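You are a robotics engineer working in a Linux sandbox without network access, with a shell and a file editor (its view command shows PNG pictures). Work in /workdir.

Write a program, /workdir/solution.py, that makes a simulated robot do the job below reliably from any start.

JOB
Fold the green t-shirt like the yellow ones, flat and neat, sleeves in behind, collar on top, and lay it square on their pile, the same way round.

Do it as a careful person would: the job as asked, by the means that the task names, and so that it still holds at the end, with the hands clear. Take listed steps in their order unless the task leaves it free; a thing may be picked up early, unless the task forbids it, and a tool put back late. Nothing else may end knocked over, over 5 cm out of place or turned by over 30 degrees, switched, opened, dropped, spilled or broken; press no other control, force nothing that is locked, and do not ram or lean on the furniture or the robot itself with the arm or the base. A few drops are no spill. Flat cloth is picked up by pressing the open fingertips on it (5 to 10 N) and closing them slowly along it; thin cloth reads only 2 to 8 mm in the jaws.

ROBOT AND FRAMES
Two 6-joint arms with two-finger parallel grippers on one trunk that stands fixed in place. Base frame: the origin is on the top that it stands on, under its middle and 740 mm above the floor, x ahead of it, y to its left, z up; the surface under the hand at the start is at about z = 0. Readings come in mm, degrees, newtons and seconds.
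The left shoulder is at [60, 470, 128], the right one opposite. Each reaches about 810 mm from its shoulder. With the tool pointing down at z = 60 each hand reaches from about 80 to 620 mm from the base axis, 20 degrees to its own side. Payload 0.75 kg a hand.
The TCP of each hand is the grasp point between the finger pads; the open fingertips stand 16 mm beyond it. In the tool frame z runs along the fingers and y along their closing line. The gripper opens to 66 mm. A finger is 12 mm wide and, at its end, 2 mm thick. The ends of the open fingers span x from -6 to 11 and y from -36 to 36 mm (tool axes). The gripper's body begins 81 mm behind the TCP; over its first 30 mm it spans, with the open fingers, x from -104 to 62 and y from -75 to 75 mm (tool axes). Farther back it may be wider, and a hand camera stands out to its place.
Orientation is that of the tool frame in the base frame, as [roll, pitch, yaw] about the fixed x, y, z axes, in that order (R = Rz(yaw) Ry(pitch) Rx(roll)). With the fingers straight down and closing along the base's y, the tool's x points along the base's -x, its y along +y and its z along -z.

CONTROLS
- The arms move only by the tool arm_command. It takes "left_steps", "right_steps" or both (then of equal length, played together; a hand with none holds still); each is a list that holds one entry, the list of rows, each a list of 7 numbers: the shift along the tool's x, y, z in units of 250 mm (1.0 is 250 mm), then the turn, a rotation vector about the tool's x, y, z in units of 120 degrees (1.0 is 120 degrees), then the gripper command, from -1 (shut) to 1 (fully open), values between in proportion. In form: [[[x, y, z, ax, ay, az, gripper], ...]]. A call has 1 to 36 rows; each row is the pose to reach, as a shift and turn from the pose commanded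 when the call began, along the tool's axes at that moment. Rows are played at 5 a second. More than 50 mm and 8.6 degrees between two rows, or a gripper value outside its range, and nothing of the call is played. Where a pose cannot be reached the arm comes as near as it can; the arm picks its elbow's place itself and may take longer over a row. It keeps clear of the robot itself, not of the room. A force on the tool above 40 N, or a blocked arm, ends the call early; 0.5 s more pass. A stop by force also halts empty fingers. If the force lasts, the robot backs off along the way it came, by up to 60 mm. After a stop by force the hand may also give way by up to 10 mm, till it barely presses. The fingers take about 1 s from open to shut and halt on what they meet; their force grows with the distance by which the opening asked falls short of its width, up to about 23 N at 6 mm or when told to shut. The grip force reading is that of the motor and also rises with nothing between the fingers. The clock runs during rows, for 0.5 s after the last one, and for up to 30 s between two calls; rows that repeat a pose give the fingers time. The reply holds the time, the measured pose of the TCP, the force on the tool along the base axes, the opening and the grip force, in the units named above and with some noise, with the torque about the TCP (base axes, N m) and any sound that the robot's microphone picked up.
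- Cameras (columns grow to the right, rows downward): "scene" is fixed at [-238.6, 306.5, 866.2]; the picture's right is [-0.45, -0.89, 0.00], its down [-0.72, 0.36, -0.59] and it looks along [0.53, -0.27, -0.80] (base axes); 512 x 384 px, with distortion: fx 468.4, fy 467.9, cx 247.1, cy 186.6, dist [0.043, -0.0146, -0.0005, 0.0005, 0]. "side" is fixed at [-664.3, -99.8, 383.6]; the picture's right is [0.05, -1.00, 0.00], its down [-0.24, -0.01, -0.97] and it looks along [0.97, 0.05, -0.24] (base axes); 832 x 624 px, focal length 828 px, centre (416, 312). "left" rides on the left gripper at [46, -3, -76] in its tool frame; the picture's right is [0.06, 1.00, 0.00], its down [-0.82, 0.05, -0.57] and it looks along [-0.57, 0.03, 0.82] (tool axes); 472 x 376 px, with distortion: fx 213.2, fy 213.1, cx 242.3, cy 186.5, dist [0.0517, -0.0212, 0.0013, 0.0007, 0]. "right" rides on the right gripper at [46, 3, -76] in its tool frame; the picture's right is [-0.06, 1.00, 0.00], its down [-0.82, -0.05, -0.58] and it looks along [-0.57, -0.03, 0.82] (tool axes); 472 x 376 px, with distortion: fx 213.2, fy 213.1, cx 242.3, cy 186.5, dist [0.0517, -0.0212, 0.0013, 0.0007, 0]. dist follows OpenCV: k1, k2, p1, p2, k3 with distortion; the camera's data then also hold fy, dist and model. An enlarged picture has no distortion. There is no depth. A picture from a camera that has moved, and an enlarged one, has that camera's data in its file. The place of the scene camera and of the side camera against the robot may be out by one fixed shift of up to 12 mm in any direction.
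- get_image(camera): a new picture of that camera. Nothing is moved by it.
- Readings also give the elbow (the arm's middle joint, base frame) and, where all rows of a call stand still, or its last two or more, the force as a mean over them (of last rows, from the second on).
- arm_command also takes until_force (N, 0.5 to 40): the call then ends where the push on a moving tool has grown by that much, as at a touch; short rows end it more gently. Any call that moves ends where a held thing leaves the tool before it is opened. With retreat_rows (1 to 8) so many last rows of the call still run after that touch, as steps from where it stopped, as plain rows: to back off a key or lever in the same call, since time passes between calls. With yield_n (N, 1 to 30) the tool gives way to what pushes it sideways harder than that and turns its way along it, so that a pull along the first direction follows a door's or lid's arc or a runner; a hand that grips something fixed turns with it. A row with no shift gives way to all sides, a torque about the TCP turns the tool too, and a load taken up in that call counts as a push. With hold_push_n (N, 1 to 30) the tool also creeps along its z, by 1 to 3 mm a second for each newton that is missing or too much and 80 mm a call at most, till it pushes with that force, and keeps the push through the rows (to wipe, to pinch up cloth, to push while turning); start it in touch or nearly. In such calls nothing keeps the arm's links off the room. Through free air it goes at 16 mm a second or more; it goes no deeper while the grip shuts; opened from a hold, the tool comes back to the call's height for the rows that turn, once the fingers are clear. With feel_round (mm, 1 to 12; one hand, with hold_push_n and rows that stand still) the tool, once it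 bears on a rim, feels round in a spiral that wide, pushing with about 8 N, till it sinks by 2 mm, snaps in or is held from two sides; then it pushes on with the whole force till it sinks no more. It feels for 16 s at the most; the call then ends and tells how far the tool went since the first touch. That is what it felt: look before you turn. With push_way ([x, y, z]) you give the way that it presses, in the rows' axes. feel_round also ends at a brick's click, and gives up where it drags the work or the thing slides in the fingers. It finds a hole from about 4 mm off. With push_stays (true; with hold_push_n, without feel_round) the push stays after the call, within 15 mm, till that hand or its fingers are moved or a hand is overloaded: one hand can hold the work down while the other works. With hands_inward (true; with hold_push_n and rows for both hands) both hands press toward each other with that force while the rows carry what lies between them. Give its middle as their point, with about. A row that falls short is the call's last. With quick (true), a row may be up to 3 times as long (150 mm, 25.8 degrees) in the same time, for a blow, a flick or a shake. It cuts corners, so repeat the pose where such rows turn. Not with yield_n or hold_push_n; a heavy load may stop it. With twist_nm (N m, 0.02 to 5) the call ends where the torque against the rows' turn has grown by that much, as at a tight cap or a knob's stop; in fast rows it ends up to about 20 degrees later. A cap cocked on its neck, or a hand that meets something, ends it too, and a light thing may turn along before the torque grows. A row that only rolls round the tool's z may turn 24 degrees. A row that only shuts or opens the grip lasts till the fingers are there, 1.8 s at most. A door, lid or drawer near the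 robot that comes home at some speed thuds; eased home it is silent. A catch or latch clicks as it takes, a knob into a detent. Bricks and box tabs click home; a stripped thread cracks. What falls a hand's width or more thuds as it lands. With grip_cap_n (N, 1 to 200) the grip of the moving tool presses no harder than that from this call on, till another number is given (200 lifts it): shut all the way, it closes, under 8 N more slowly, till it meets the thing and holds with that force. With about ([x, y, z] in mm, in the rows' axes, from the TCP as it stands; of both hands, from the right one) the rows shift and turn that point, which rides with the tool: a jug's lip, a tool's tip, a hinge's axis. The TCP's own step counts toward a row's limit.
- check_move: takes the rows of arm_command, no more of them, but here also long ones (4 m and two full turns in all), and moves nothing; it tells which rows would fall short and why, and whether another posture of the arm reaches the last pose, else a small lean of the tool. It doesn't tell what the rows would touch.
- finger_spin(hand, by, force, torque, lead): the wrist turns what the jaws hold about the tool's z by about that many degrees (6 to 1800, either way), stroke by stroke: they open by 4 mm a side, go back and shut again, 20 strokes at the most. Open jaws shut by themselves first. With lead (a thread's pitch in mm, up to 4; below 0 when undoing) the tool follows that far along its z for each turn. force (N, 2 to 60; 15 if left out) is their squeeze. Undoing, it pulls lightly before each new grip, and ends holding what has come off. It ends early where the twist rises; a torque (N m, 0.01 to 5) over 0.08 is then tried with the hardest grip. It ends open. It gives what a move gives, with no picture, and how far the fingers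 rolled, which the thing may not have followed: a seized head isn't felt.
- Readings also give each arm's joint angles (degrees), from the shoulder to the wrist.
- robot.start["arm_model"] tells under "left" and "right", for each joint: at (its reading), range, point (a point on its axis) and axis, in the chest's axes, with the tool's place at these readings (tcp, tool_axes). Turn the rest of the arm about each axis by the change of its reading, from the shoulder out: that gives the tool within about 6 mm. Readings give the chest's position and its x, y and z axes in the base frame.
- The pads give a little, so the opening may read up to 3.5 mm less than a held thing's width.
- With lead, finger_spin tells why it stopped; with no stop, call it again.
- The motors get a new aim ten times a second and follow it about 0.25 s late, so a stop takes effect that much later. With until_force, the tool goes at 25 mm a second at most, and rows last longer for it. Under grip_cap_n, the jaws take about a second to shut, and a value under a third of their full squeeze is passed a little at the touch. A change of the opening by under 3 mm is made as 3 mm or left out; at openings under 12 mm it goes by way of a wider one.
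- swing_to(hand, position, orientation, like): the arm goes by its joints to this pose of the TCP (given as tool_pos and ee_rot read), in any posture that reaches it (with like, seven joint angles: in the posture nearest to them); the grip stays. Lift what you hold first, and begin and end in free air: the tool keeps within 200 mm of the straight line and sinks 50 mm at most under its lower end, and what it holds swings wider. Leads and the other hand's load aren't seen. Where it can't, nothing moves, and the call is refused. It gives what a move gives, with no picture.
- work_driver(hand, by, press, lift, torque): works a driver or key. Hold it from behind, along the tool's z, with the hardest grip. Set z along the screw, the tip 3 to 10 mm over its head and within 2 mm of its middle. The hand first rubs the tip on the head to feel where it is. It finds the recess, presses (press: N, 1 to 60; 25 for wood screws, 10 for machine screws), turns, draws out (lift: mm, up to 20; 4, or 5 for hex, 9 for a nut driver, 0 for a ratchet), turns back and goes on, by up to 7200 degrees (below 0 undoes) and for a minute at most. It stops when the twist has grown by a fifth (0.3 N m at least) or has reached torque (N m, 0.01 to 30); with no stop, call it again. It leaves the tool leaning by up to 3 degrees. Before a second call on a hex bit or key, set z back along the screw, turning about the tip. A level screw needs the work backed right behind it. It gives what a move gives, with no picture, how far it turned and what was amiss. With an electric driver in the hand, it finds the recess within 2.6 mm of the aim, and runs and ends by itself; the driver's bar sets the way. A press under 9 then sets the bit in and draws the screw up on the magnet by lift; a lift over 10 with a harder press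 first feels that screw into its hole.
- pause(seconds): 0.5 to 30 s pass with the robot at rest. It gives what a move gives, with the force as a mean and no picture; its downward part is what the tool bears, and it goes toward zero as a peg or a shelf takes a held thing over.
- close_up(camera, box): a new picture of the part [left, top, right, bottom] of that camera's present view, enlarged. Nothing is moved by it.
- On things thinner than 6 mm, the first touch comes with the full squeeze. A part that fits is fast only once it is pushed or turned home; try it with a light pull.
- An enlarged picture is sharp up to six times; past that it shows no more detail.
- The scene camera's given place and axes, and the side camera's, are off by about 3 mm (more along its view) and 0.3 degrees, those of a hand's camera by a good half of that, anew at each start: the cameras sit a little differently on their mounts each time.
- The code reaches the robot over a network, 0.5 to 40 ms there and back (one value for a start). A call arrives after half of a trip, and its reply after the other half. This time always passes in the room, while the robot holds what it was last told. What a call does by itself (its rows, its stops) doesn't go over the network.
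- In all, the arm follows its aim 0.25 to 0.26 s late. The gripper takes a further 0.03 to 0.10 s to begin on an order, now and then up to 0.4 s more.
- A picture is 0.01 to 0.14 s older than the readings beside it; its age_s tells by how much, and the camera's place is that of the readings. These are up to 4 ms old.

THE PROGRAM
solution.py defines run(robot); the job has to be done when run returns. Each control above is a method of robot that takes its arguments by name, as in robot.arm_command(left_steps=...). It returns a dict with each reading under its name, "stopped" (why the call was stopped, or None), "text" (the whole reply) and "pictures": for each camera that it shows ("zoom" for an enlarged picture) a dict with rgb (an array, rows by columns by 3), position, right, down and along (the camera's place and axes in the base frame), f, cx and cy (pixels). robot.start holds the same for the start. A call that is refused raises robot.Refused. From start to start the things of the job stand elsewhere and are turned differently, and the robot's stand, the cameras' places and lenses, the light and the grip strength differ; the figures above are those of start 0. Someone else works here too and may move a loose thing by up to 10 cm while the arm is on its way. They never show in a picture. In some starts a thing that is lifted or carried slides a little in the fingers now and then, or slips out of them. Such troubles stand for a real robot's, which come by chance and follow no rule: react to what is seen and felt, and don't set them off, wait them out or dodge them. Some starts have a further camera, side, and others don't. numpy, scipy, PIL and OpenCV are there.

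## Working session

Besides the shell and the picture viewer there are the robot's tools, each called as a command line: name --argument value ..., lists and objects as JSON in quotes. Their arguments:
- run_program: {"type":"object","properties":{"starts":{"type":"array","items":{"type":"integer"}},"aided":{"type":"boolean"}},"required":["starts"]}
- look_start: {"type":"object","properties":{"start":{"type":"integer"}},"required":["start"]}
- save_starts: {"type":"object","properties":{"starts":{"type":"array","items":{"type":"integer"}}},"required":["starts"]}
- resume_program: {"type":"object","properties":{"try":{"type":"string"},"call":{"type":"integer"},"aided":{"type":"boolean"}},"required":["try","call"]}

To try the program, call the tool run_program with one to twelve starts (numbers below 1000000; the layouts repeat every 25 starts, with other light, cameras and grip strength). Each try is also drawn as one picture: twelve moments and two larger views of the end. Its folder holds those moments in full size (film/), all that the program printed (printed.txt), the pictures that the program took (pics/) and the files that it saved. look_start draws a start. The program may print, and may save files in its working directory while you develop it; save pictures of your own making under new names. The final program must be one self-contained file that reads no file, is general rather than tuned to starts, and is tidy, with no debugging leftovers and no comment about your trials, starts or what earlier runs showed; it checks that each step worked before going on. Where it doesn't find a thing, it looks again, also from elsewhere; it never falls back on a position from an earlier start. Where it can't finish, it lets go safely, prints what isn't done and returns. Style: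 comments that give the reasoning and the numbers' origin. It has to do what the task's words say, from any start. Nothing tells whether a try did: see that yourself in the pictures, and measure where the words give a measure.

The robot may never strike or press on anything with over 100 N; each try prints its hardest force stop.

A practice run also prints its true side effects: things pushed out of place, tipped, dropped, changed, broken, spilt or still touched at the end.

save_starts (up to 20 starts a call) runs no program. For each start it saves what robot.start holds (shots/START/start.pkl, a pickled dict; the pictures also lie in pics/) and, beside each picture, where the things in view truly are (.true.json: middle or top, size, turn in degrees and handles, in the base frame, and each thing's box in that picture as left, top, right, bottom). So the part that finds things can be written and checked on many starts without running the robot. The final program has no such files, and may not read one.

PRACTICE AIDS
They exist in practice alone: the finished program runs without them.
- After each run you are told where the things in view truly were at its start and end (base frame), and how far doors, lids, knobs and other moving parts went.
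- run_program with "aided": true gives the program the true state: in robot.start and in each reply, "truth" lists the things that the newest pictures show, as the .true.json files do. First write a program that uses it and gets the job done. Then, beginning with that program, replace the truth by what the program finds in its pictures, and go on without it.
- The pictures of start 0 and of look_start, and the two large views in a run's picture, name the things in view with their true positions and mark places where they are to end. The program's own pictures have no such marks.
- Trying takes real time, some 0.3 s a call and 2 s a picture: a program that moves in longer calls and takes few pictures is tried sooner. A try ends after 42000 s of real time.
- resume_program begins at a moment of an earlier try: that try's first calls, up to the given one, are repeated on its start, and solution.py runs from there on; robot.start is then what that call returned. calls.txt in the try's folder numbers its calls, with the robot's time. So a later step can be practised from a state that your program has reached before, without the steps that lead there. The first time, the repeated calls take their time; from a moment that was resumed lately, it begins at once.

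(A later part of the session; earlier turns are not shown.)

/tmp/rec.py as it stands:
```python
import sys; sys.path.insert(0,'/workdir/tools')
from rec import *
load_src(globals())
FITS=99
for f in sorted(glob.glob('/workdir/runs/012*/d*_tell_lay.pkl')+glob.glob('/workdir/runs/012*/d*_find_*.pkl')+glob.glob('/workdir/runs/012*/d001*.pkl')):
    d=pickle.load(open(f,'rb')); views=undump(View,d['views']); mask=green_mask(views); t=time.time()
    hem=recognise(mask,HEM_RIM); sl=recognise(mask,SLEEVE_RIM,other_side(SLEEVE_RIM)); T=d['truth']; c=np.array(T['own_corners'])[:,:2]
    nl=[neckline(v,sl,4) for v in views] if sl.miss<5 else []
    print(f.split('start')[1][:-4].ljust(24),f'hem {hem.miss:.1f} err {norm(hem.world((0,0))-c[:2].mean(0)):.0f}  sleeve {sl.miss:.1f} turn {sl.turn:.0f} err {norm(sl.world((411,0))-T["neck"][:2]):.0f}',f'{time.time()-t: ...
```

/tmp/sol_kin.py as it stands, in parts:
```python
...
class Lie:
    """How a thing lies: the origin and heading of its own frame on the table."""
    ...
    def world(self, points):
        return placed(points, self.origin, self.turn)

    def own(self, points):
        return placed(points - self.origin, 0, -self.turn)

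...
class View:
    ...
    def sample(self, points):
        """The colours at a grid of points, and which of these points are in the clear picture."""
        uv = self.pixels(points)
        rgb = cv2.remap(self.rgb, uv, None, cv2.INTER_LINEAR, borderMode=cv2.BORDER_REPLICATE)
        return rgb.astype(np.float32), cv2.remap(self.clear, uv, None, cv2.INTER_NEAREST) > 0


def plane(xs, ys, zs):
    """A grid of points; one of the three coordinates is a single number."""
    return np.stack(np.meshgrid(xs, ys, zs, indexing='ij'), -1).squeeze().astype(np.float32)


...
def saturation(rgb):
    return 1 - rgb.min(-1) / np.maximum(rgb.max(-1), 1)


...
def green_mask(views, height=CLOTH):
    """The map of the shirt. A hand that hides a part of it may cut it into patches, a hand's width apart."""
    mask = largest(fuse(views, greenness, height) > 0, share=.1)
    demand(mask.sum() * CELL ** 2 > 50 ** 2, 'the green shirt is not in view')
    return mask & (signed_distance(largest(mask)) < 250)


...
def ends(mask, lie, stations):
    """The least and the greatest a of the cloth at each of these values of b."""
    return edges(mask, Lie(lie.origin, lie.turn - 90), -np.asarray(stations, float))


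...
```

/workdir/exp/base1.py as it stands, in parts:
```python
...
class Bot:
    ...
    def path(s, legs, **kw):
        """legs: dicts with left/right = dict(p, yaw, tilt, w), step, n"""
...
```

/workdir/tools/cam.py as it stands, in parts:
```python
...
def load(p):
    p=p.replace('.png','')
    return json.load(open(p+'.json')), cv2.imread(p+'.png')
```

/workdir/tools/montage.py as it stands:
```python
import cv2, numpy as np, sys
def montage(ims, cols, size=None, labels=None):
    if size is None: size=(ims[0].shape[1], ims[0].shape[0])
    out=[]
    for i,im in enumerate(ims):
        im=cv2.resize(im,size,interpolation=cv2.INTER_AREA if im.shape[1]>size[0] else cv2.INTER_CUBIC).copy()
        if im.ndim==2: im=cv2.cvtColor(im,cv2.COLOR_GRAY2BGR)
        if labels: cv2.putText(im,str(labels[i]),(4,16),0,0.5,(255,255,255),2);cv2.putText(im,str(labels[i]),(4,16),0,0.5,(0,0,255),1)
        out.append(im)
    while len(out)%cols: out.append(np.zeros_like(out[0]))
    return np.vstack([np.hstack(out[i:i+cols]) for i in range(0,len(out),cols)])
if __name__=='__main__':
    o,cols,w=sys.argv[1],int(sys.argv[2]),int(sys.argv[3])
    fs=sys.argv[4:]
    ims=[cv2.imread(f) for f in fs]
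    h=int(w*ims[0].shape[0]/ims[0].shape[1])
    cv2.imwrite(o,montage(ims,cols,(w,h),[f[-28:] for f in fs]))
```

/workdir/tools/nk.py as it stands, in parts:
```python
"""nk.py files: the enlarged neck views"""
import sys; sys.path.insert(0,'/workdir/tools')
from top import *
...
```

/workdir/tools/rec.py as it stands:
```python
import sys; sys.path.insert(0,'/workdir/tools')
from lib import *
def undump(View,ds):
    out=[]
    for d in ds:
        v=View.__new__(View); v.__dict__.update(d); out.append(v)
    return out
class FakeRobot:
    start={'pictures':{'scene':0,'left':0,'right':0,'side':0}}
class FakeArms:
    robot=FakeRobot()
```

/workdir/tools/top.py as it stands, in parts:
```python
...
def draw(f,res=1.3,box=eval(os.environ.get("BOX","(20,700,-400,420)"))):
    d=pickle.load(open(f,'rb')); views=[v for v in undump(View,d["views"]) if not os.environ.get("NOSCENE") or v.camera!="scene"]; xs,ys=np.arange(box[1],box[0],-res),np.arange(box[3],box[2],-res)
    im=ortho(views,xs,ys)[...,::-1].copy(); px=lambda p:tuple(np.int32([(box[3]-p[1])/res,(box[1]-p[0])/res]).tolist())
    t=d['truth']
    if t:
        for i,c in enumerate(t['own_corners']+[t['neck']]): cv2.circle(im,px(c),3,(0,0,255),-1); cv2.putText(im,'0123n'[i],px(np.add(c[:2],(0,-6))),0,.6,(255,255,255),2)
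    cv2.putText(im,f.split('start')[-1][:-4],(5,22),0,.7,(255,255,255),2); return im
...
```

View /workdir/view/sheet.jpg

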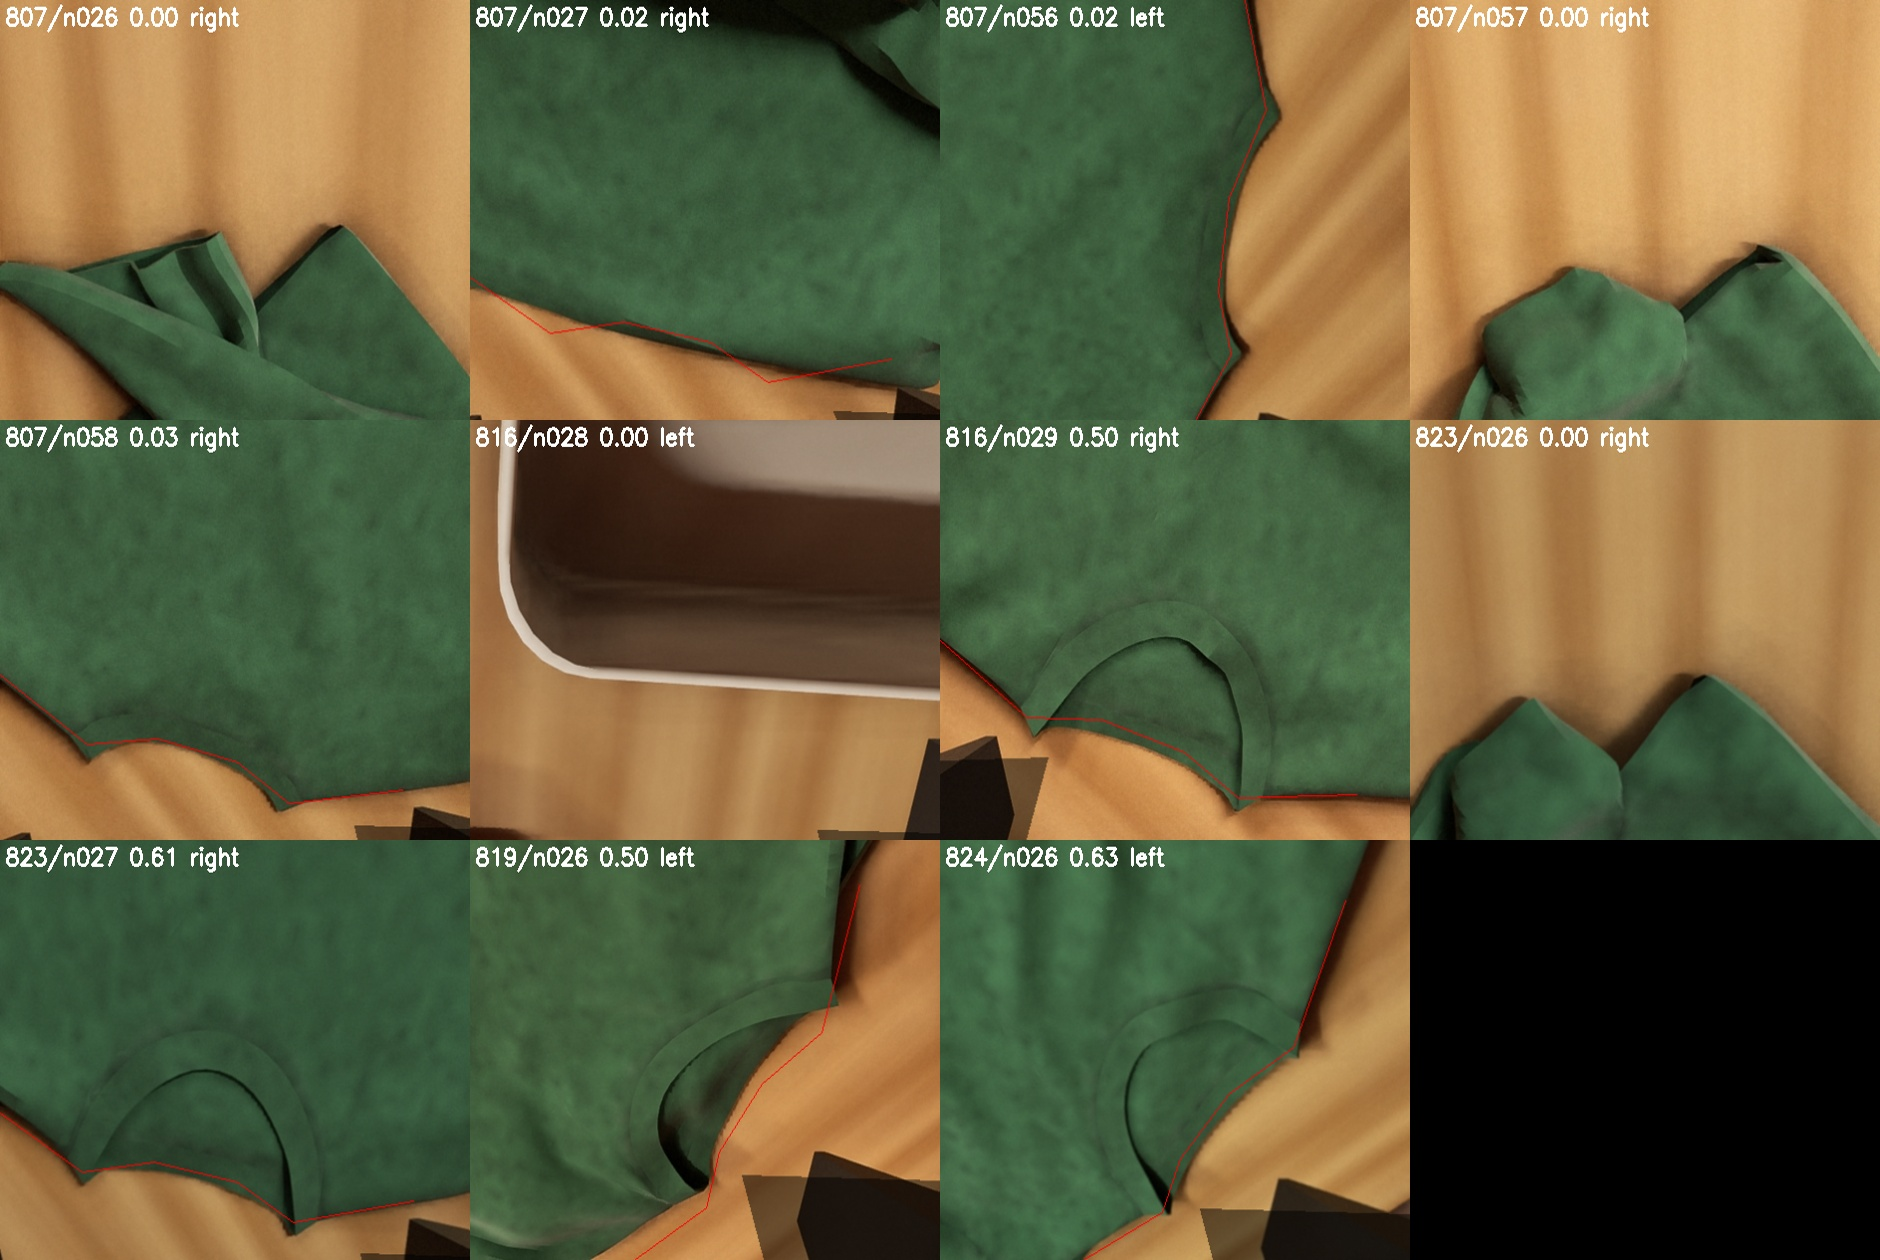

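View /workdir/view/top.jpg

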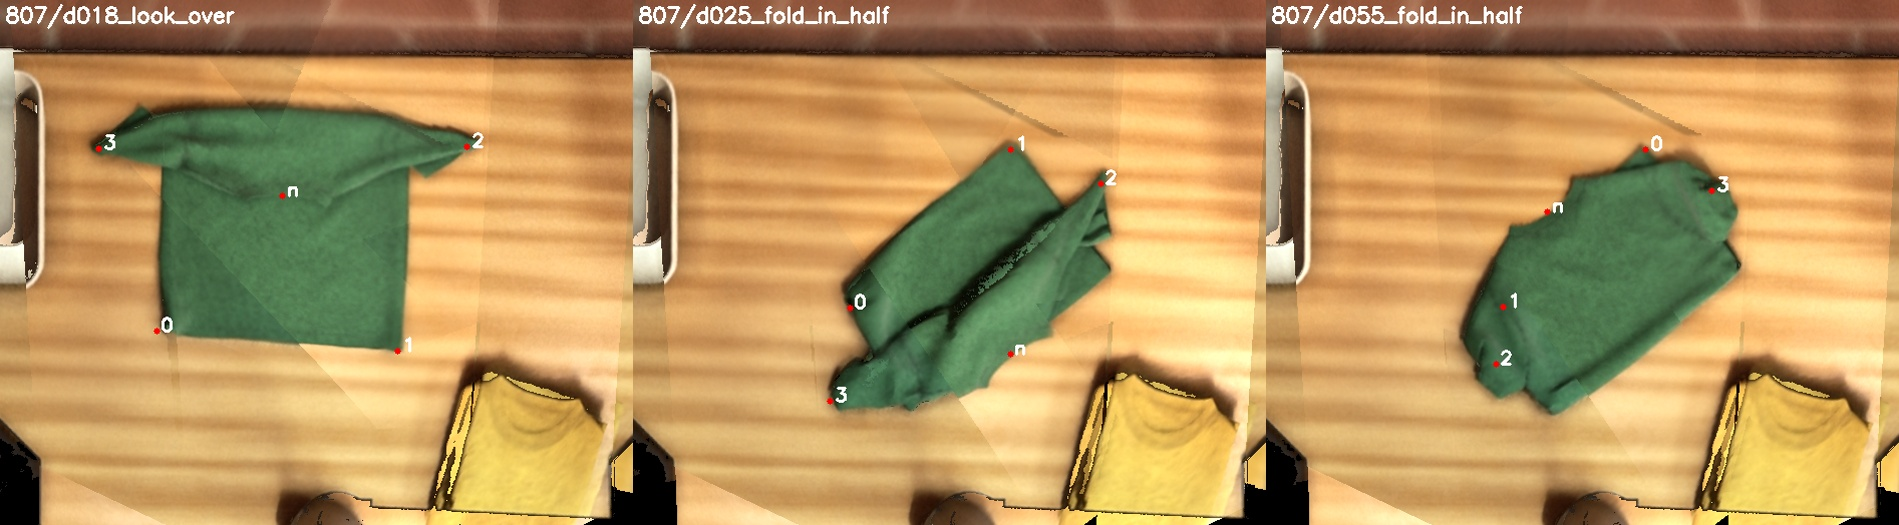

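```bash
cd /workdir; cat > tools/snaps.py <<'EOF'
"""snaps.py cols files: side (or scene) halves of snaps"""
import sys,cv2,os; sys.path.insert(0,'/workdir/tools')
from montage import montage
ims=[]
for f in sys.argv[2:]:
    im=cv2.imread(f); im=im[:,-832:] if not os.environ.get('SCENE') else im[:,:832]
    im=im.copy(); cv2.putText(im,f.split('start')[-1][:-4],(8,36),0,1.1,(255,255,255),2); ims.append(im)
c=int(sys.argv[1]); w=1900//c; cv2.imwrite('/workdir/view/sheet.jpg',montage(ims,c,(w,w*3//4)))
EOF
ls runs/028_start803 | tr '\n' ' '; echo; awk '/> fold_in_half/{f=1} f{print} /< fold_in_half/{exit}' runs/028_start807/log.txt | cut -c1-260 | head -40; python3 tools/snaps.py 4 runs/028_start807/s0{17,19,21,22,23}*.jpg runs/028_start803/s0{17,19,21,22,23}*.jpg runs/028_start802/s0{21,22}*.jpg
```

```text
calls.txt d001_get_bearings.pkl d002_look_over.pkl d004_pinch.pkl d008_pinch.pkl d012_look_over.pkl d014_pinch.pkl d018_look_over.pkl d020_pinch.pkl d024_look_over.pkl d025_fold_in_half.pkl d027_flaws.pkl d028_look_over.pkl d030_pinch.pkl d034_look_over.pkl d036_pinch.pkl d040_pinch.pkl d044_look_over.pkl d045_pinch.pkl d047_look_over.pkl d049_pinch.pkl d053_pinch.pkl d057_look_over.pkl d058_pinch.pkl d060_look_over.pkl d062_pinch.pkl d066_pinch.pkl d070_look_over.pkl d071_pinch.pkl film film.png log.txt moves.pkl pics printed.txt s003_nip.jpg s005_trail.jpg s006_trail.jpg s007_nip.jpg s009_carry.jpg s010_shake_out.jpg s011_release.jpg s013_nip.jpg s015_carry.jpg s016_lay_by_sleeves.jpg s017_release.jpg s019_nip.jpg s021_carry.jpg s022_fold_in_half.jpg s023_release.jpg s026_release.jpg s029_nip.jpg s031_carry.jpg s032_lay_by_sleeves.jpg s033_release.jpg s035_nip.jpg s037_trail.jpg s038_trail.jpg s039_nip.jpg s041_carry.jpg s042_shake_out.jpg s043_release.jpg s046_release.jpg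 s048_nip.jpg s050_trail.jpg s051_trail.jpg s052_nip.jpg s054_carry.jpg s055_shake_out.jpg s056_release.jpg s059_release.jpg s061_nip.jpg s063_trail.jpg s064_trail.jpg s065_nip.jpg s067_carry.jpg s068_shake_out.jpg s069_release.jpg s072_release.jpg s073_end.jpg solution.py state042_take_far_corners.pkl state080_lay_by_sleeves.pkl state107_fold_in_half.pkl state134_recover.pkl state137_flaws.pkl state152_lay_by_sleeves.pkl state186_take_far_corners.pkl state224_lay_by_sleeves.pkl state224_recover.pkl state243_take_far_corners.pkl state281_lay_by_sleeves.pkl state281_recover.pkl state300_take_far_corners.pkl state338_lay_by_sleeves.pkl state338_recover.pkl 
    > fold_in_half (Lie([257.  57.],-3.8,m1.7)) t=137 real=2585
      > pinch ({left:fn,right:fn}) t=137 real=2585
        = waist_edge 1 [209. 167.]
        = waist_edge -1 [ 210. -152.]
        #108 t=140.8 rows 9 real 11 l [474. 200. 146.] w 65.9 g 0.0 Fz 3 r [457. -92. 142.] w 65.9 g 0.1 Fz -3 
        = waist_edge 1 [209. 168.]
        = waist_edge -1 [ 209. -152.]
        > nip ({left:P([476. 196.   0.],y-94,l[-0. -0.]),right:P([457. -95.   0.],y86,l[0. 0.])},5.0) t=141 real=2600
          #111 t=142.9 rows 4 real 16 l [476. 201.  37.] w 31.4 g 0.0 Fz 0 r [458. -91.  32.] w 31.1 g 0.0 Fz 3 
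          #112 t=144.5 rows 3 real 69 l [477. 201.  18.] w 28.5 g 0.0 Fz 15 r [460. -90.  18.] w 28.5 g 0.5 Fz 12 
          #113 t=147.2 rows 6 real 139 l [469. 206.  27.] w 3.0 g 15.4 Fz -4 r [452. -94.  28.] w 3.7 g 16.7 Fz -3 
          SNAP 19 nip corners [[279, 218, 13], [260, -99, 5], [497, -182, 10], [501, 296, 16]] neck [432, 62, 23] open 0.64 top 34.0 pile [105.0, -251.0, 31.0] -107.0
          POSES {left:P([474. 197.  31.],y-94,l[0. 0.]),right:P([454. -93.  36.],y86,l[0. 0.])} TIPS [471. 201.  12.] [ 453. -100.   14.]
      > lay (310.9,467.0,209.0,228.0,((435,60),(385,170),(312,235),(245,190),(199.0,160)),((right,(209.0,100.0),630.0),(left,(380.0,100.0),630.0)),range(0, 61, 5)) t=147 real=2829
        > carry ({left:[383. 213. 273.],right:[562. -42. 273.]}) t=147 real=2830
          > guide ({left:[465. 211. 116.],right:[ 465. -100.  119.]},{left:[441. 217. 212.],right:[493. -90. 214.]},{left:[409. 218. 261.],right:[532. -67. 261.]},{left:[383. 213. 273.],right:[562. -42. 273.]}) t=147 real=2830
            #116 t=151.6 rows 12 real 201 l [387. 214. 275.] w 3.0 g 14.7 Fz 4 r [556. -39. 256.] w 3.7 g 16.2 Fz 5 
            SNAP 21 carry corners [[347, 188, 60], [555, -31, 36], [597, -67, 139], [343, 259, 179]] neck [470, 92, 263] open 0.18 top 286.0 pile [105.0, -251.0, 31.0] -107.0
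            POSES {left:P([383. 213. 273.],y-55,l[0. 0.]),right:P([562. -42. 273.],y125,l[34. 29.])} TIPS [387. 209. 260.] [564. -37. 244.]
        > guide ({left:[172.  65.  15.],right:[ 350. -190.   15.]}) t=152 real=3036
          #119 t=154.8 rows 12 real 125 l [179.  70.  32.] w 3.0 g 15.5 Fz 3 r [ 349. -190.   23.] w 4.1 g 16.6 Fz 0 
          SNAP 22 fold_in_half corners [[300, 139, 5], [506, -70, 6], [464, -187, 11], [179, 163, 7]] neck [243, -63, 22] open 0.5 top 45.0 pile [105.0, -251.0, 31.0] -107.0
          POSES {left:P([172.  65.  15.],y-55,l[0. 0.]),right:P([ 350. -190.   15.],y125,l[11. 10.])} TIPS [177.  64.  17.] [ 352. -191.    8.]
        > release (left,right) t=155 real=3166
          #122 t=156.8 rows 5 real 69 l [169.  74.  54.] w 30.0 g 0.2 Fz -5 r [ 336. -197.   56.] w 30.0 g 0.1 Fz -4 
          SNAP 23 release corners [[300, 139, 5], [506, -70, 6], [462, -186, 11], [180, 164, 6]] neck [241, -69, 11] open 0.51 top 43.0 pile [105.0, -251.0, 31.0] -107.0
          POSES {left:P([167.  64.  55.],y-55,l[0. 0.]),right:P([ 341. -195.   55.],y125,l[11. 10.])} TIPS [167.  70.  39.] [ 339. -199.   42.]
      < lay Lie([  90. -182.],35.0,m0.0)
      > look_over ([344.  -5.]) t=157 real=3240
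        #125 t=159.8 rows 12 real 11 l [377. 304. 348.] w 65.5 g 0.0 Fz -9 r [ 377. -294.  344.] w 65.5 g 0.0 Fz -7 
        #129 t=161.5 rows 5 real 4 l [384. 246. 355.] w 65.5 g 0.1 Fz 8 r [ 384. -238.  360.] w 65.5 g 0.0 Fz 5 
        ROOM Pile([ 111. -258.],-12.2,True top42) basket [439. 442.] [105.0, -251.0, 31.0] -107.0
        #132 t=164.0 rows 5 real 6 r [ 380. -294.  347.] w 65.5 g 0.0 Fz -2 
        #133 t=166.2 rows 8 real 5 l [327.  35. 265.] w 65.5 g 0.0 Fz -7 
    < fold_in_half Lie([ 102. -216.],41.8,m4.1)
```

View /workdir/view/sheet.jpg

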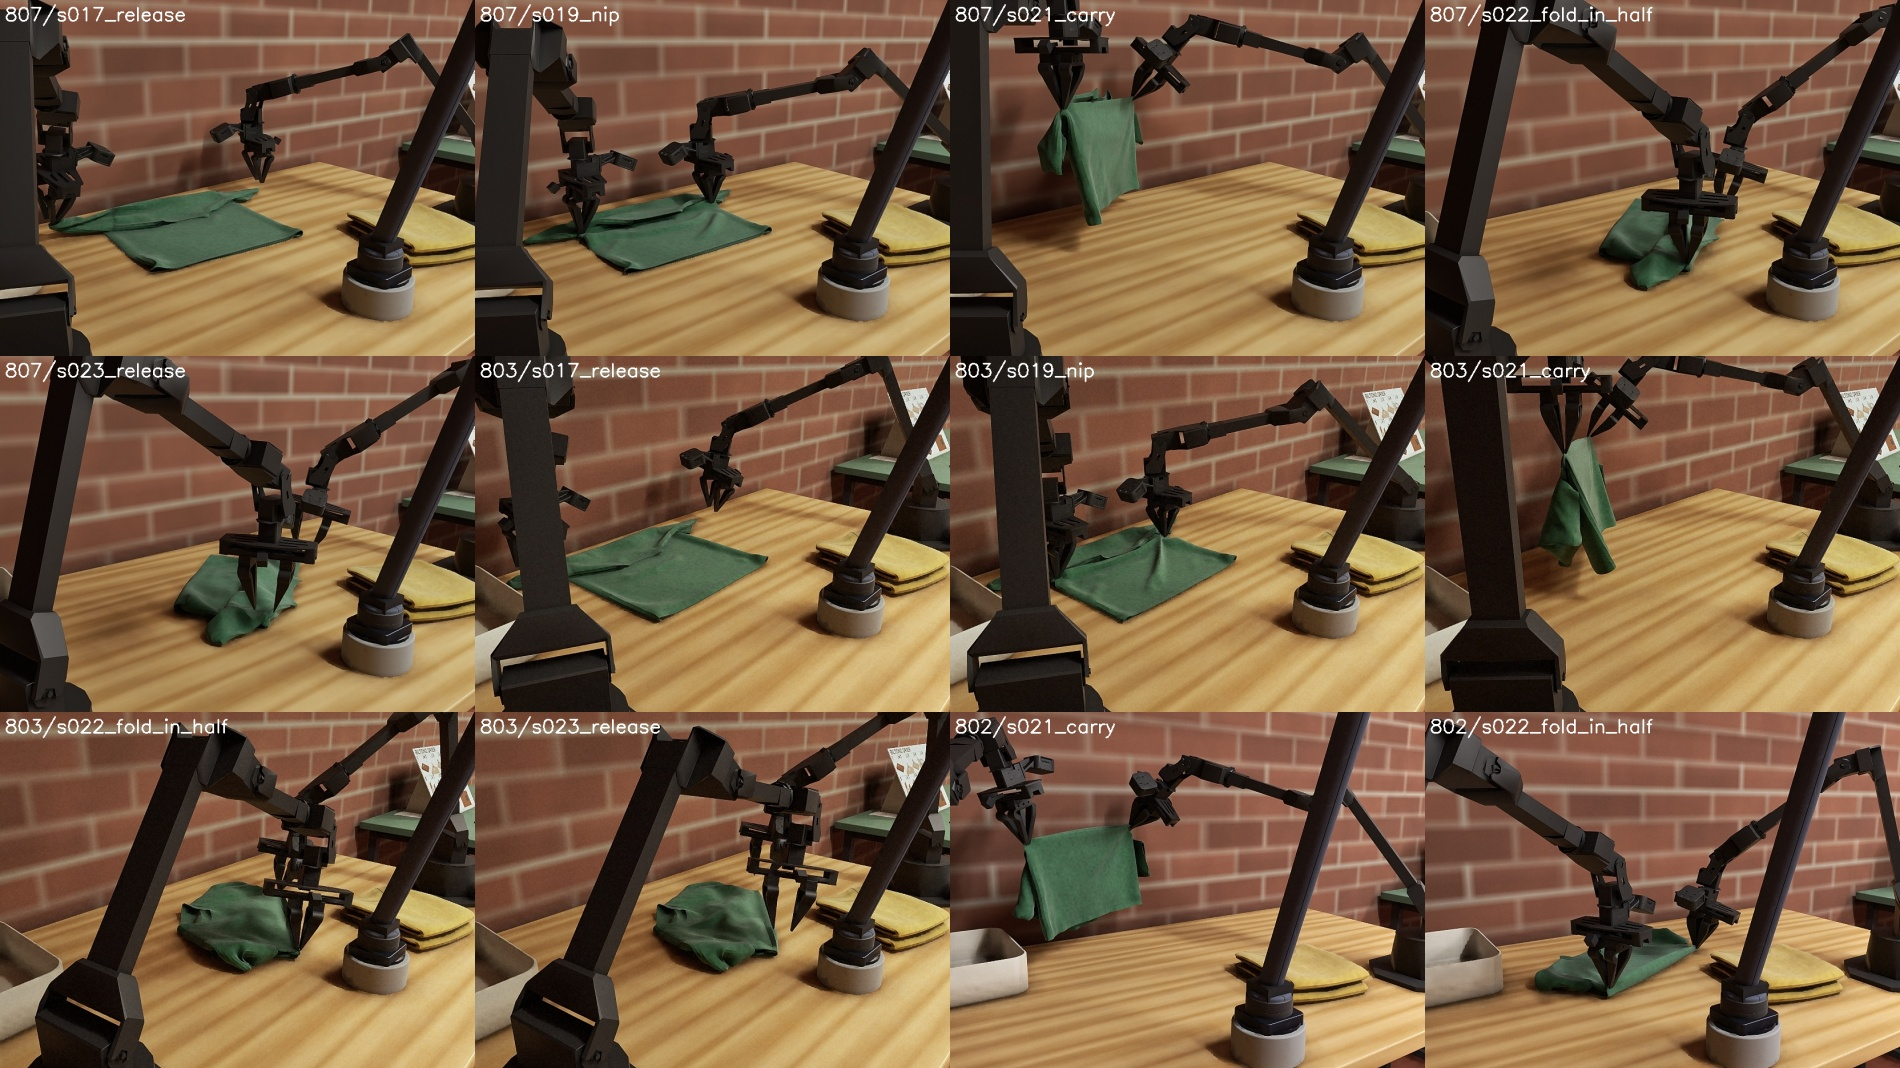

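```bash
cd /workdir; cat > tools/flaps.py <<'EOF'
"""flaps.py RUN...: state before each half fold, in the hem's frame"""
import sys; sys.path.insert(0,'/workdir/tools')
from top import *
ims=[]
for R_ in sys.argv[1:]:
  for run in sorted(glob.glob(f'/workdir/runs/{R_}_start*')):
    fs=sorted(glob.glob(run+'/d*.pkl'))
    for k,f in enumerate(fs):
        if 'fold_in_half' not in f: continue
        e=pickle.load(open(f,'rb')); hem=Lie(*e['args'][0][1:3]); g=[x for x in fs[:k] if 'look_over' in x]
        g=g[-2] if 'look_over' in fs[k-1] else g[-1]
        d=pickle.load(open(g,'rb')); views=undump(View,d['views']); mask=green_mask(views); t=d['truth']
        far=ends(mask,hem,[-100,-50,0,50,100])[1]; n=hem.own(np.array(t['neck'][:2])); c=hem.own(np.array(t['own_corners'])[:,:2])
        out=e['out']; print(run[-12:],'far',far,'neck',n.round(),'sleeves',c[2:].round().tolist(),'hem',c[:2].round().tolist(),'miss',out and round(out[4]['miss'],1))
        gr=plane(np.arange(450,-40,-1.5),np.arange(290,-290,-1.5),5); gr[...,:2]=hem.world(gr[...,:2]); tot=0;W=1e-30
        for v in views:
            rgb,seen=v.sample(gr); b=rgb.max(-1); seen&=~((b<110)&(saturation(rgb)<.3)); ray=gr-np.float32(v.pos); f2=(ray*ray).sum(-1); w=seen*np.float64(ray[...,2]**4/f2**3*1e5)**4; tot=tot+w[...,None]*rgb; W=W+w
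        im=np.uint8(np.clip(tot/W[...,None]*1.5,0,255))[...,::-1].copy(); cv2.line(im,(0,int((450-209)/1.5)),(400,int((450-209)/1.5)),(0,0,255),1); cv2.circle(im,(int((290-n[1])/1.5),int((450-n[0])/1.5)),3,(255,255,255),-1)
        cv2.putText(im,run[-3:]+f" {out and round(out[4]['miss'],1)}",(5,22),0,.7,(255,255,255),2); ims.append(im)
cv2.imwrite('/workdir/view/sheet.jpg',montage(ims,6,(320,270)))
EOF
python3 tools/flaps.py 021 028; awk '/> fold_in_half/{f=1} f{print} /SETBACK/{if(f)exit}' runs/028_start803/log.txt | cut -c1-260 | head -40
```

```text
021_start700 far [299. 299. 299. 299. 299.] neck [233.  22.] sleeves [[278.0, -217.0], [343.0, 212.0]] hem [[5.0, 154.0], [8.0, -164.0]] miss 3.1
021_start702 far [299. 299. 299. 299. 299.] neck [206.   8.] sleeves [[270.0, -231.0], [302.0, 244.0]] hem [[-4.0, 153.0], [-1.0, -147.0]] miss 2.2
021_start703 far [299. 299. 299. 299. 299.] neck [206.  -5.] sleeves [[285.0, -241.0], [265.0, 233.0]] hem [[0.0, 159.0], [-7.0, -162.0]] miss 2.3
021_start704 far [299. 299. 299. 299. 299.] neck [212.  15.] sleeves [[285.0, -228.0], [327.0, 233.0]] hem [[1.0, 157.0], [2.0, -164.0]] miss 2.1
021_start707 far [299. 299. 299. 299. 299.] neck [222. -13.] sleeves [[304.0, -258.0], [286.0, 234.0]] hem [[-12.0, 162.0], [2.0, -141.0]] miss 1.5
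021_start709 far [299. 299. 299. 299. 299.] neck [204. -14.] sleeves [[268.0, -261.0], [289.0, 225.0]] hem [[3.0, 142.0], [28.0, -130.0]] miss 1.9
021_start710 far [299. 299. 299. 299. 299.] neck [213.  -9.] sleeves [[291.0, -248.0], [271.0, 233.0]] hem [[2.0, 155.0], [-4.0, -156.0]] miss 2.6
021_start711 far [299. 299. 299. 299. 299.] neck [210.   7.] sleeves [[284.0, -240.0], [279.0, 244.0]] hem [[-4.0, 157.0], [19.0, -148.0]] miss 1.9
021_start713 far [299. 299. 299. 299. 299.] neck [219.  17.] sleeves [[301.0, -219.0], [285.0, 269.0]] hem [[8.0, 126.0], [9.0, -160.0]] miss 2.0
021_start716 far [299. 299. 299. 299. 299.] neck [219.  -1.] sleeves [[300.0, -233.0], [263.0, 233.0]] hem [[7.0, 159.0], [10.0, -135.0]] miss 2.2
021_start718 far [299. 299. 299. 299. 299.] neck [269.  -1.] sleeves [[292.0, -236.0], [320.0, 246.0]] hem [[14.0, 164.0], [6.0, -151.0]] miss 2.3
021_start720 far [299. 299. 299. 299. 299.] neck [257. -11.] sleeves [[307.0, -219.0], [370.0, 163.0]] hem [[-6.0, 160.0], [-3.0, -160.0]] miss 2.8
028_start801 far [299. 299. 299. 299. 299.] neck [210.   5.] sleeves [[280.0, -240.0], [285.0, 244.0]] hem [[2.0, 158.0], [-2.0, -157.0]] miss 1.6
028_start802 far [299. 299. 299. 299. 299.] neck [210.   2.] sleeves [[289.0, -238.0], [279.0, 235.0]] hem [[-2.0, 157.0], [1.0, -159.0]] miss 1.7
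028_start803 far [299. 299. 299. 299. 299.] neck [197.   7.] sleeves [[264.0, -232.0], [288.0, 237.0]] hem [[-2.0, 141.0], [-4.0, -164.0]] miss None
028_start805 far [299. 299. 299. 299. 299.] neck [215.   0.] sleeves [[285.0, -249.0], [304.0, 243.0]] hem [[-1.0, 158.0], [-3.0, -160.0]] miss 3.9
028_start806 far [299. 299. 299. 299. 299.] neck [218. -10.] sleeves [[242.0, -178.0], [318.0, 212.0]] hem [[3.0, 145.0], [-2.0, -160.0]] miss 1.6
028_start807 far [299. 299. 299. 299. 295.] neck [189.  10.] sleeves [[268.0, -225.0], [234.0, 251.0]] hem [[3.0, 161.0], [-2.0, -153.0]] miss 4.1
028_start807 far [299. 299. 299. 299. 299.] neck [217.  12.] sleeves [[287.0, 260.0], [296.0, -233.0]] hem [[10.0, -153.0], [1.0, 152.0]] miss 0.9
028_start808 far [299. 299. 299. 299. 299.] neck [198.   1.] sleeves [[277.0, -239.0], [288.0, 236.0]] hem [[4.0, 158.0], [-1.0, -159.0]] miss 3.1
028_start812 far [299. 299. 299. 299. 299.] neck [249. -19.] sleeves [[310.0, -238.0], [313.0, 217.0]] hem [[9.0, 161.0], [7.0, -149.0]] miss 1.6
028_start812 far [299. 299. 299. 299. 299.] neck [228.  20.] sleeves [[292.0, 263.0], [315.0, -228.0]] hem [[7.0, -155.0], [6.0, 147.0]] miss None
028_start816 far [299. 299. 299. 299. 299.] neck [203.   0.] sleeves [[288.0, -242.0], [283.0, 237.0]] hem [[-1.0, 158.0], [-1.0, -161.0]] miss 2.7
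028_start819 far [299. 299. 299. 299. 299.] neck [339. -53.] sleeves [[326.0, -141.0], [257.0, 160.0]] hem [[12.0, 158.0], [10.0, -156.0]] miss 4.4
028_start823 far [299. 299. 299. 299. 299.] neck [222.  14.] sleeves [[293.0, -230.0], [318.0, 242.0]] hem [[5.0, 162.0], [-1.0, -158.0]] miss 2.0
028_start824 far [299. 299. 299. 299. 299.] neck [211.  18.] sleeves [[274.0, -226.0], [300.0, 246.0]] hem [[-2.0, 157.0], [-3.0, -166.0]] miss 2.7
    > fold_in_half (Lie([230.  64.],1.9,m1.8)) t=143 real=2927
      > pinch ({left:fn,right:fn}) t=143 real=2927
        = waist_edge 1 [209. 157.]
        = waist_edge -1 [ 210. -145.]
        #108 t=147.2 rows 10 real 13 l [429. 206. 140.] w 65.9 g 0.0 Fz 3 r [442. -73. 145.] w 65.9 g 0.1 Fz -2 
        = waist_edge 1 [209. 157.]
        = waist_edge -1 [ 210. -147.]
        > nip ({left:P([434. 214.   0.],y-88,l[ 0. -0.]),right:P([444. -61.   0.],y92,l[-0.  0.])},5.0) t=147 real=2945
          #111 t=149.7 rows 4 real 13 l [431. 210.  35.] w 30.1 g 0.1 Fz 3 r [443. -74.  35.] w 30.1 g 0.1 Fz 2 
          #112 t=150.8 rows 3 real 42 l [430. 210.  19.] w 30.2 g 0.4 Fz 12 r [442. -73.  17.] w 30.2 g 0.3 Fz 15 
          #113 t=153.8 rows 6 real 145 l [424. 214.  32.] w 2.1 g 18.6 Fz -5 r [437. -75.  28.] w 1.8 g 19.1 Fz -2 
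          SNAP 19 nip corners [[234, 223, 2], [243, -94, 11], [492, -166, 5], [494, 310, 13]] neck [422, 73, 18] open 0.67 top 37.0 pile [60.0, -239.0, 31.0] -103.0
          POSES {left:P([432. 215.  34.],y-88,l[0. 0.]),right:P([442. -61.  31.],y92,l[0. 0.])} TIPS [428. 219.  17.] [440. -64.  15.]
      > lay (304.0,467.0,209.0,228.0,((435,60),(385,170),(312,235),(245,190),(199.0,160)),((right,(209.0,100.0),630.0),(left,(380.0,100.0),630.0)),range(0, 61, 5)) t=154 real=3150
        > carry ({left:[313. 210. 273.],right:[528.  -5. 273.]}) t=154 real=3151
          > guide ({left:[418. 230. 118.],right:[453. -72. 115.]},{left:[386. 231. 213.],right:[476. -59. 212.]},{left:[344. 224. 261.],right:[506. -34. 261.]},{left:[313. 210. 273.],right:[528.  -5. 273.]}) t=154 real=3151
            #116 t=157.8 rows 12 real 105 l [310. 202. 277.] w 2.1 g 18.1 Fz -3 r [519. -16. 241.] w 1.4 g 18.5 Fz -0 
            SNAP 21 carry corners [[277, 153, 64], [480, -23, 43], [497, -34, 80], [276, 228, 123]] neck [413, 134, 28] open 0.19 top 268.0 pile [60.0, -239.0, 31.0] -103.0
            POSES {left:P([313. 210. 273.],y-45,l[0. 0.]),right:P([528.  -5. 273.],y135,l[32. 32.])} TIPS [317. 208. 262.] [529.  -1. 240.]
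        > guide ({left:[130.  28.  15.],right:[ 345. -187.   15.]}) t=158 real=3261
          #119 t=161.0 rows 12 real 108 l [129.  28.  28.] w 2.1 g 18.4 Fz 0 r [ 339. -200.   18.] w 1.4 g 18.0 Fz -2 
          SNAP 22 fold_in_half corners [[235, 93, 4], [414, -70, 2], [410, -115, 1], [173, 127, 2]] neck [380, 77, 3] open 0.49 top 43.0 pile [60.0, -239.0, 31.0] -103.0
          POSES {left:P([130.  28.  15.],y-45,l[-2. 15.]),right:P([ 345. -187.   15.],y135,l[11. 11.])} TIPS [136.  31.  14.] [ 347. -188.    6.]
        > release (left,right) t=161 real=3377
          #122 t=163.2 rows 5 real 63 l [122.  13.  65.] w 30.1 g 0.0 Fz -2 r [ 330. -211.   55.] w 30.4 g 0.0 Fz -5 
          SNAP 23 release corners [[233, 90, 4], [414, -70, 2], [409, -116, 1], [171, 125, 2]] neck [379, 76, 2] open 0.5 top 39.0 pile [60.0, -239.0, 31.0] -103.0
          POSES {left:P([127.  14.  55.],y-45,l[-2. 15.]),right:P([ 336. -194.   55.],y135,l[11. 11.])} TIPS [129.  17.  50.] [ 336. -198.   43.]
      < lay Lie([  90. -228.],45.0,m0.0)
      > look_over ([309.  -8.]) t=163 real=3443
        #125 t=166.6 rows 13 real 10 l [375. 292. 343.] w 65.9 g 0.1 Fz -8 r [ 372. -309.  346.] w 65.9 g 0.0 Fz -8 
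        #129 t=168.3 rows 5 real 5 l [380. 238. 361.] w 65.9 g 0.0 Fz 7 r [ 379. -253.  350.] w 65.9 g 0.2 Fz 7 
        ROOM Pile([  71. -237.],-10.8,True top42) basket [410. 449.] [60.0, -239.0, 31.0] -103.0
        #132 t=170.9 rows 5 real 7 r [ 374. -310.  346.] w 65.9 g 0.1 Fz -1 
        #133 t=173.1 rows 8 real 7 l [286.  26. 265.] w 65.9 g 0.1 Fz -7 
      SETBACK the shoulders did not come to lie flat
```

View /workdir/view/sheet.jpg

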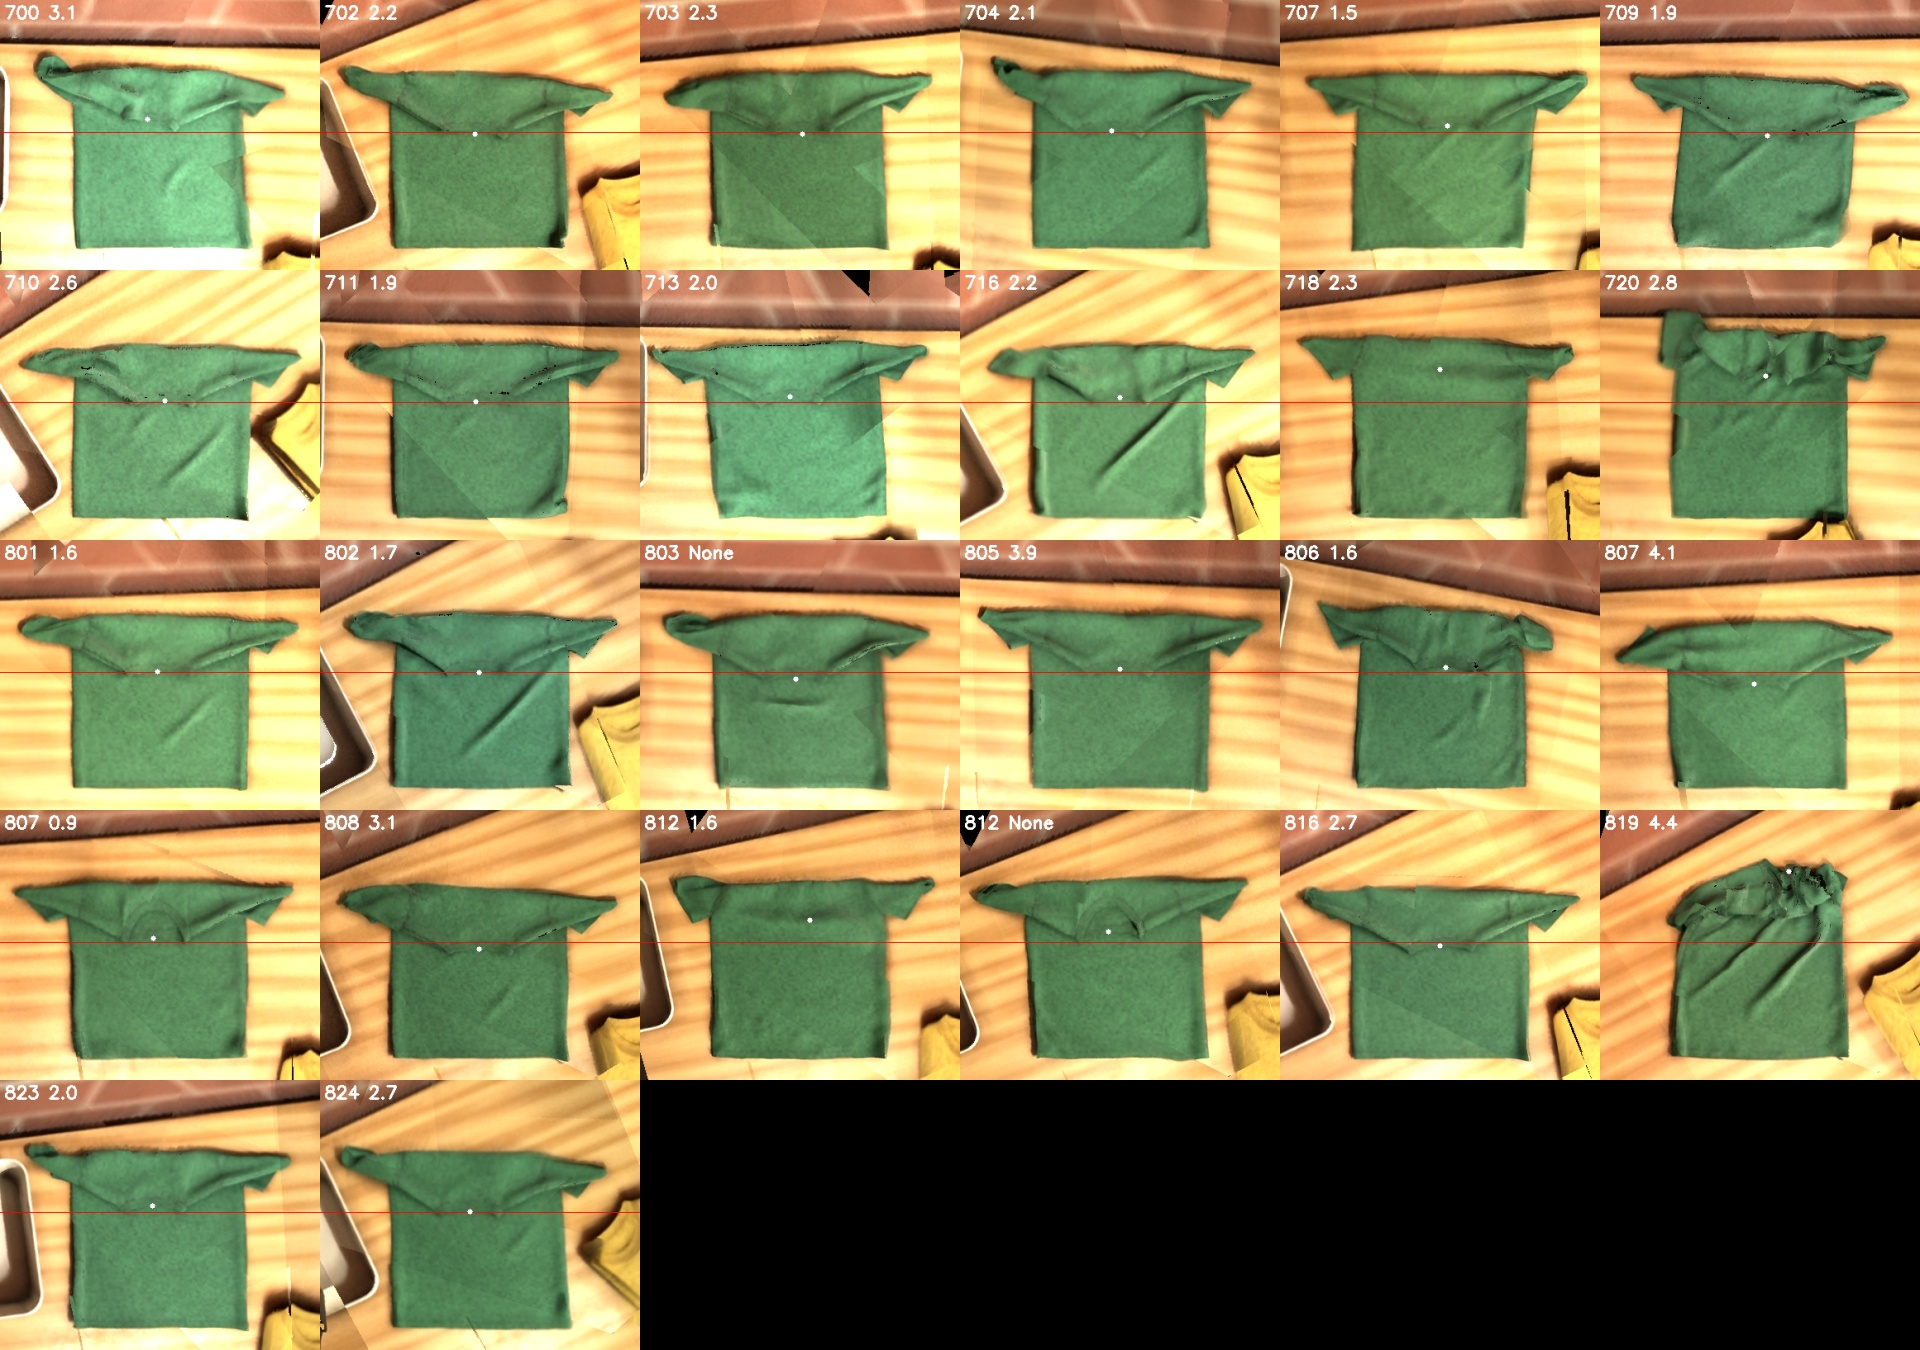

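```bash
cd /workdir; python3 tools/top.py view/top.jpg 4 runs/028_start803/d0{25,28,34,44,45,57,58,70}*.pkl $(ls runs/028_start806/d0*look_over.pkl | tail -3) runs/028_start819/d012*; grep -E "recognise|SETBACK|> lay_by|> take_|< take_" runs/028_start803/log.txt | cut -c1-170; grep -E "recognise|SETBACK|> lay_by|> take_|< take_" runs/028_start806/log.txt | cut -c1-170
```

```text
      = recognise 1 None
      = recognise 2 None
      > take_hold (()) t=52 real=249
        > take_corner (()) t=52 real=250
        < take_corner left
      < take_hold left
        > take_far_corners (left) t=63 real=611
      = recognise 1 None
      = recognise 2 Lie([634. -99.],140.5,m2.7)
      > lay_by_sleeves (Lie([634. -99.],140.5,m2.7)) t=106 real=2002
      = recognise 1 Lie([230.  64.],1.9,m1.8)
      SETBACK the shoulders did not come to lie flat
    SETBACK it does not lie on the pile
      = recognise 1 None
      = recognise 2 Lie([ 147. -255.],50.8,m3.8)
      > lay_by_sleeves (Lie([ 147. -255.],50.8,m3.8)) t=190 real=3542
      = recognise 1 Lie([280.  26.],-22.5,m3.9)
      > take_hold (([508. 290.],[ 509. -202.])) t=221 real=4195
        > take_corner (([508. 290.],[ 509. -202.])) t=221 real=4196
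        < take_corner left
      < take_hold left
        > take_far_corners (left) t=232 real=4321
      = recognise 1 None
      = recognise 2 Lie([662. 172.],-132.6,m2.9)
      > lay_by_sleeves (Lie([662. 172.],-132.6,m2.9)) t=273 real=5120
          SETBACK a corner of the shirt is not where it should be
      = recognise 1 None
      > take_hold (()) t=284 real=5154
        > take_corner (()) t=284 real=5154
        < take_corner left
      < take_hold left
        > take_far_corners (left) t=296 real=5248
      = recognise 1 None
      = recognise 2 Lie([660. 200.],-129.6,m3.4)
      > lay_by_sleeves (Lie([660. 200.],-129.6,m3.4)) t=342 real=6303
          SETBACK a corner of the shirt is not where it should be
      = recognise 1 None
      > take_hold (()) t=352 real=6335
        > take_corner (()) t=352 real=6335
        < take_corner left
      < take_hold left
        > take_far_corners (left) t=365 real=6419
      = recognise 1 None
      = recognise 2 Lie([644. 246.],-126.9,m2.9)
      > lay_by_sleeves (Lie([644. 246.],-126.9,m2.9)) t=409 real=6999
          SETBACK a corner of the shirt is not where it should be
      = recognise 1 None
      = recognise 2 None
      > take_hold (()) t=52 real=290
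        > take_corner (()) t=52 real=290
        < take_corner left
      < take_hold left
        > take_far_corners (left) t=64 real=677
      = recognise 1 None
      = recognise 2 Lie([757. 121.],-141.2,m3.2)
      > lay_by_sleeves (Lie([757. 121.],-141.2,m3.2)) t=133 real=3130
      = recognise 1 Lie([317. -21.],10.9,m1.8)
      > take_fold_line (Lie([ 119. -114.],16.3,m1.6)) t=208 real=4332
      < take_fold_line {left:62.5,right:-98.5}
        SETBACK the way of a hand is not free
      SETBACK the way of a hand is not free
      = recognise 1 None
      = recognise 2 Lie([ 140. -496.],84.1,m4.7)
      > lay_by_sleeves (Lie([ 140. -496.],84.1,m4.7)) t=272 real=6059
          SETBACK a corner of the shirt is not where it should be
      = recognise 1 None
      > take_hold (()) t=282 real=6094
      < take_hold right
        > take_far_corners (right) t=293 real=6250Traceback (most recent call last):
  File "/workdir/tools/top.py", line 21, in <module>
    ims=[draw(f) for f in sys.argv[3:]]; c=int(sys.argv[2]); w=min(1900//c,900); cv2.imwrite(sys.argv[1],montage(ims,c,(w,w*ims[0].shape[0]//ims[0].shape[1])))
         ~~~~^^^
  File "/workdir/tools/top.py", line 14, in draw
    d=pickle.load(open(f,'rb')); views=[v for v in undump(View,d["views"]) if not os.environ.get("NOSCENE") or v.camera!="scene"]; xs,ys=np.arange(box[1],box[0],-res),np.arange(box[3],box[2],-res)
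                  ~~~~^^^^^^^^
FileNotFoundError: [Errno 2] No such file or directory: 'runs/028_start819/d012*'
```

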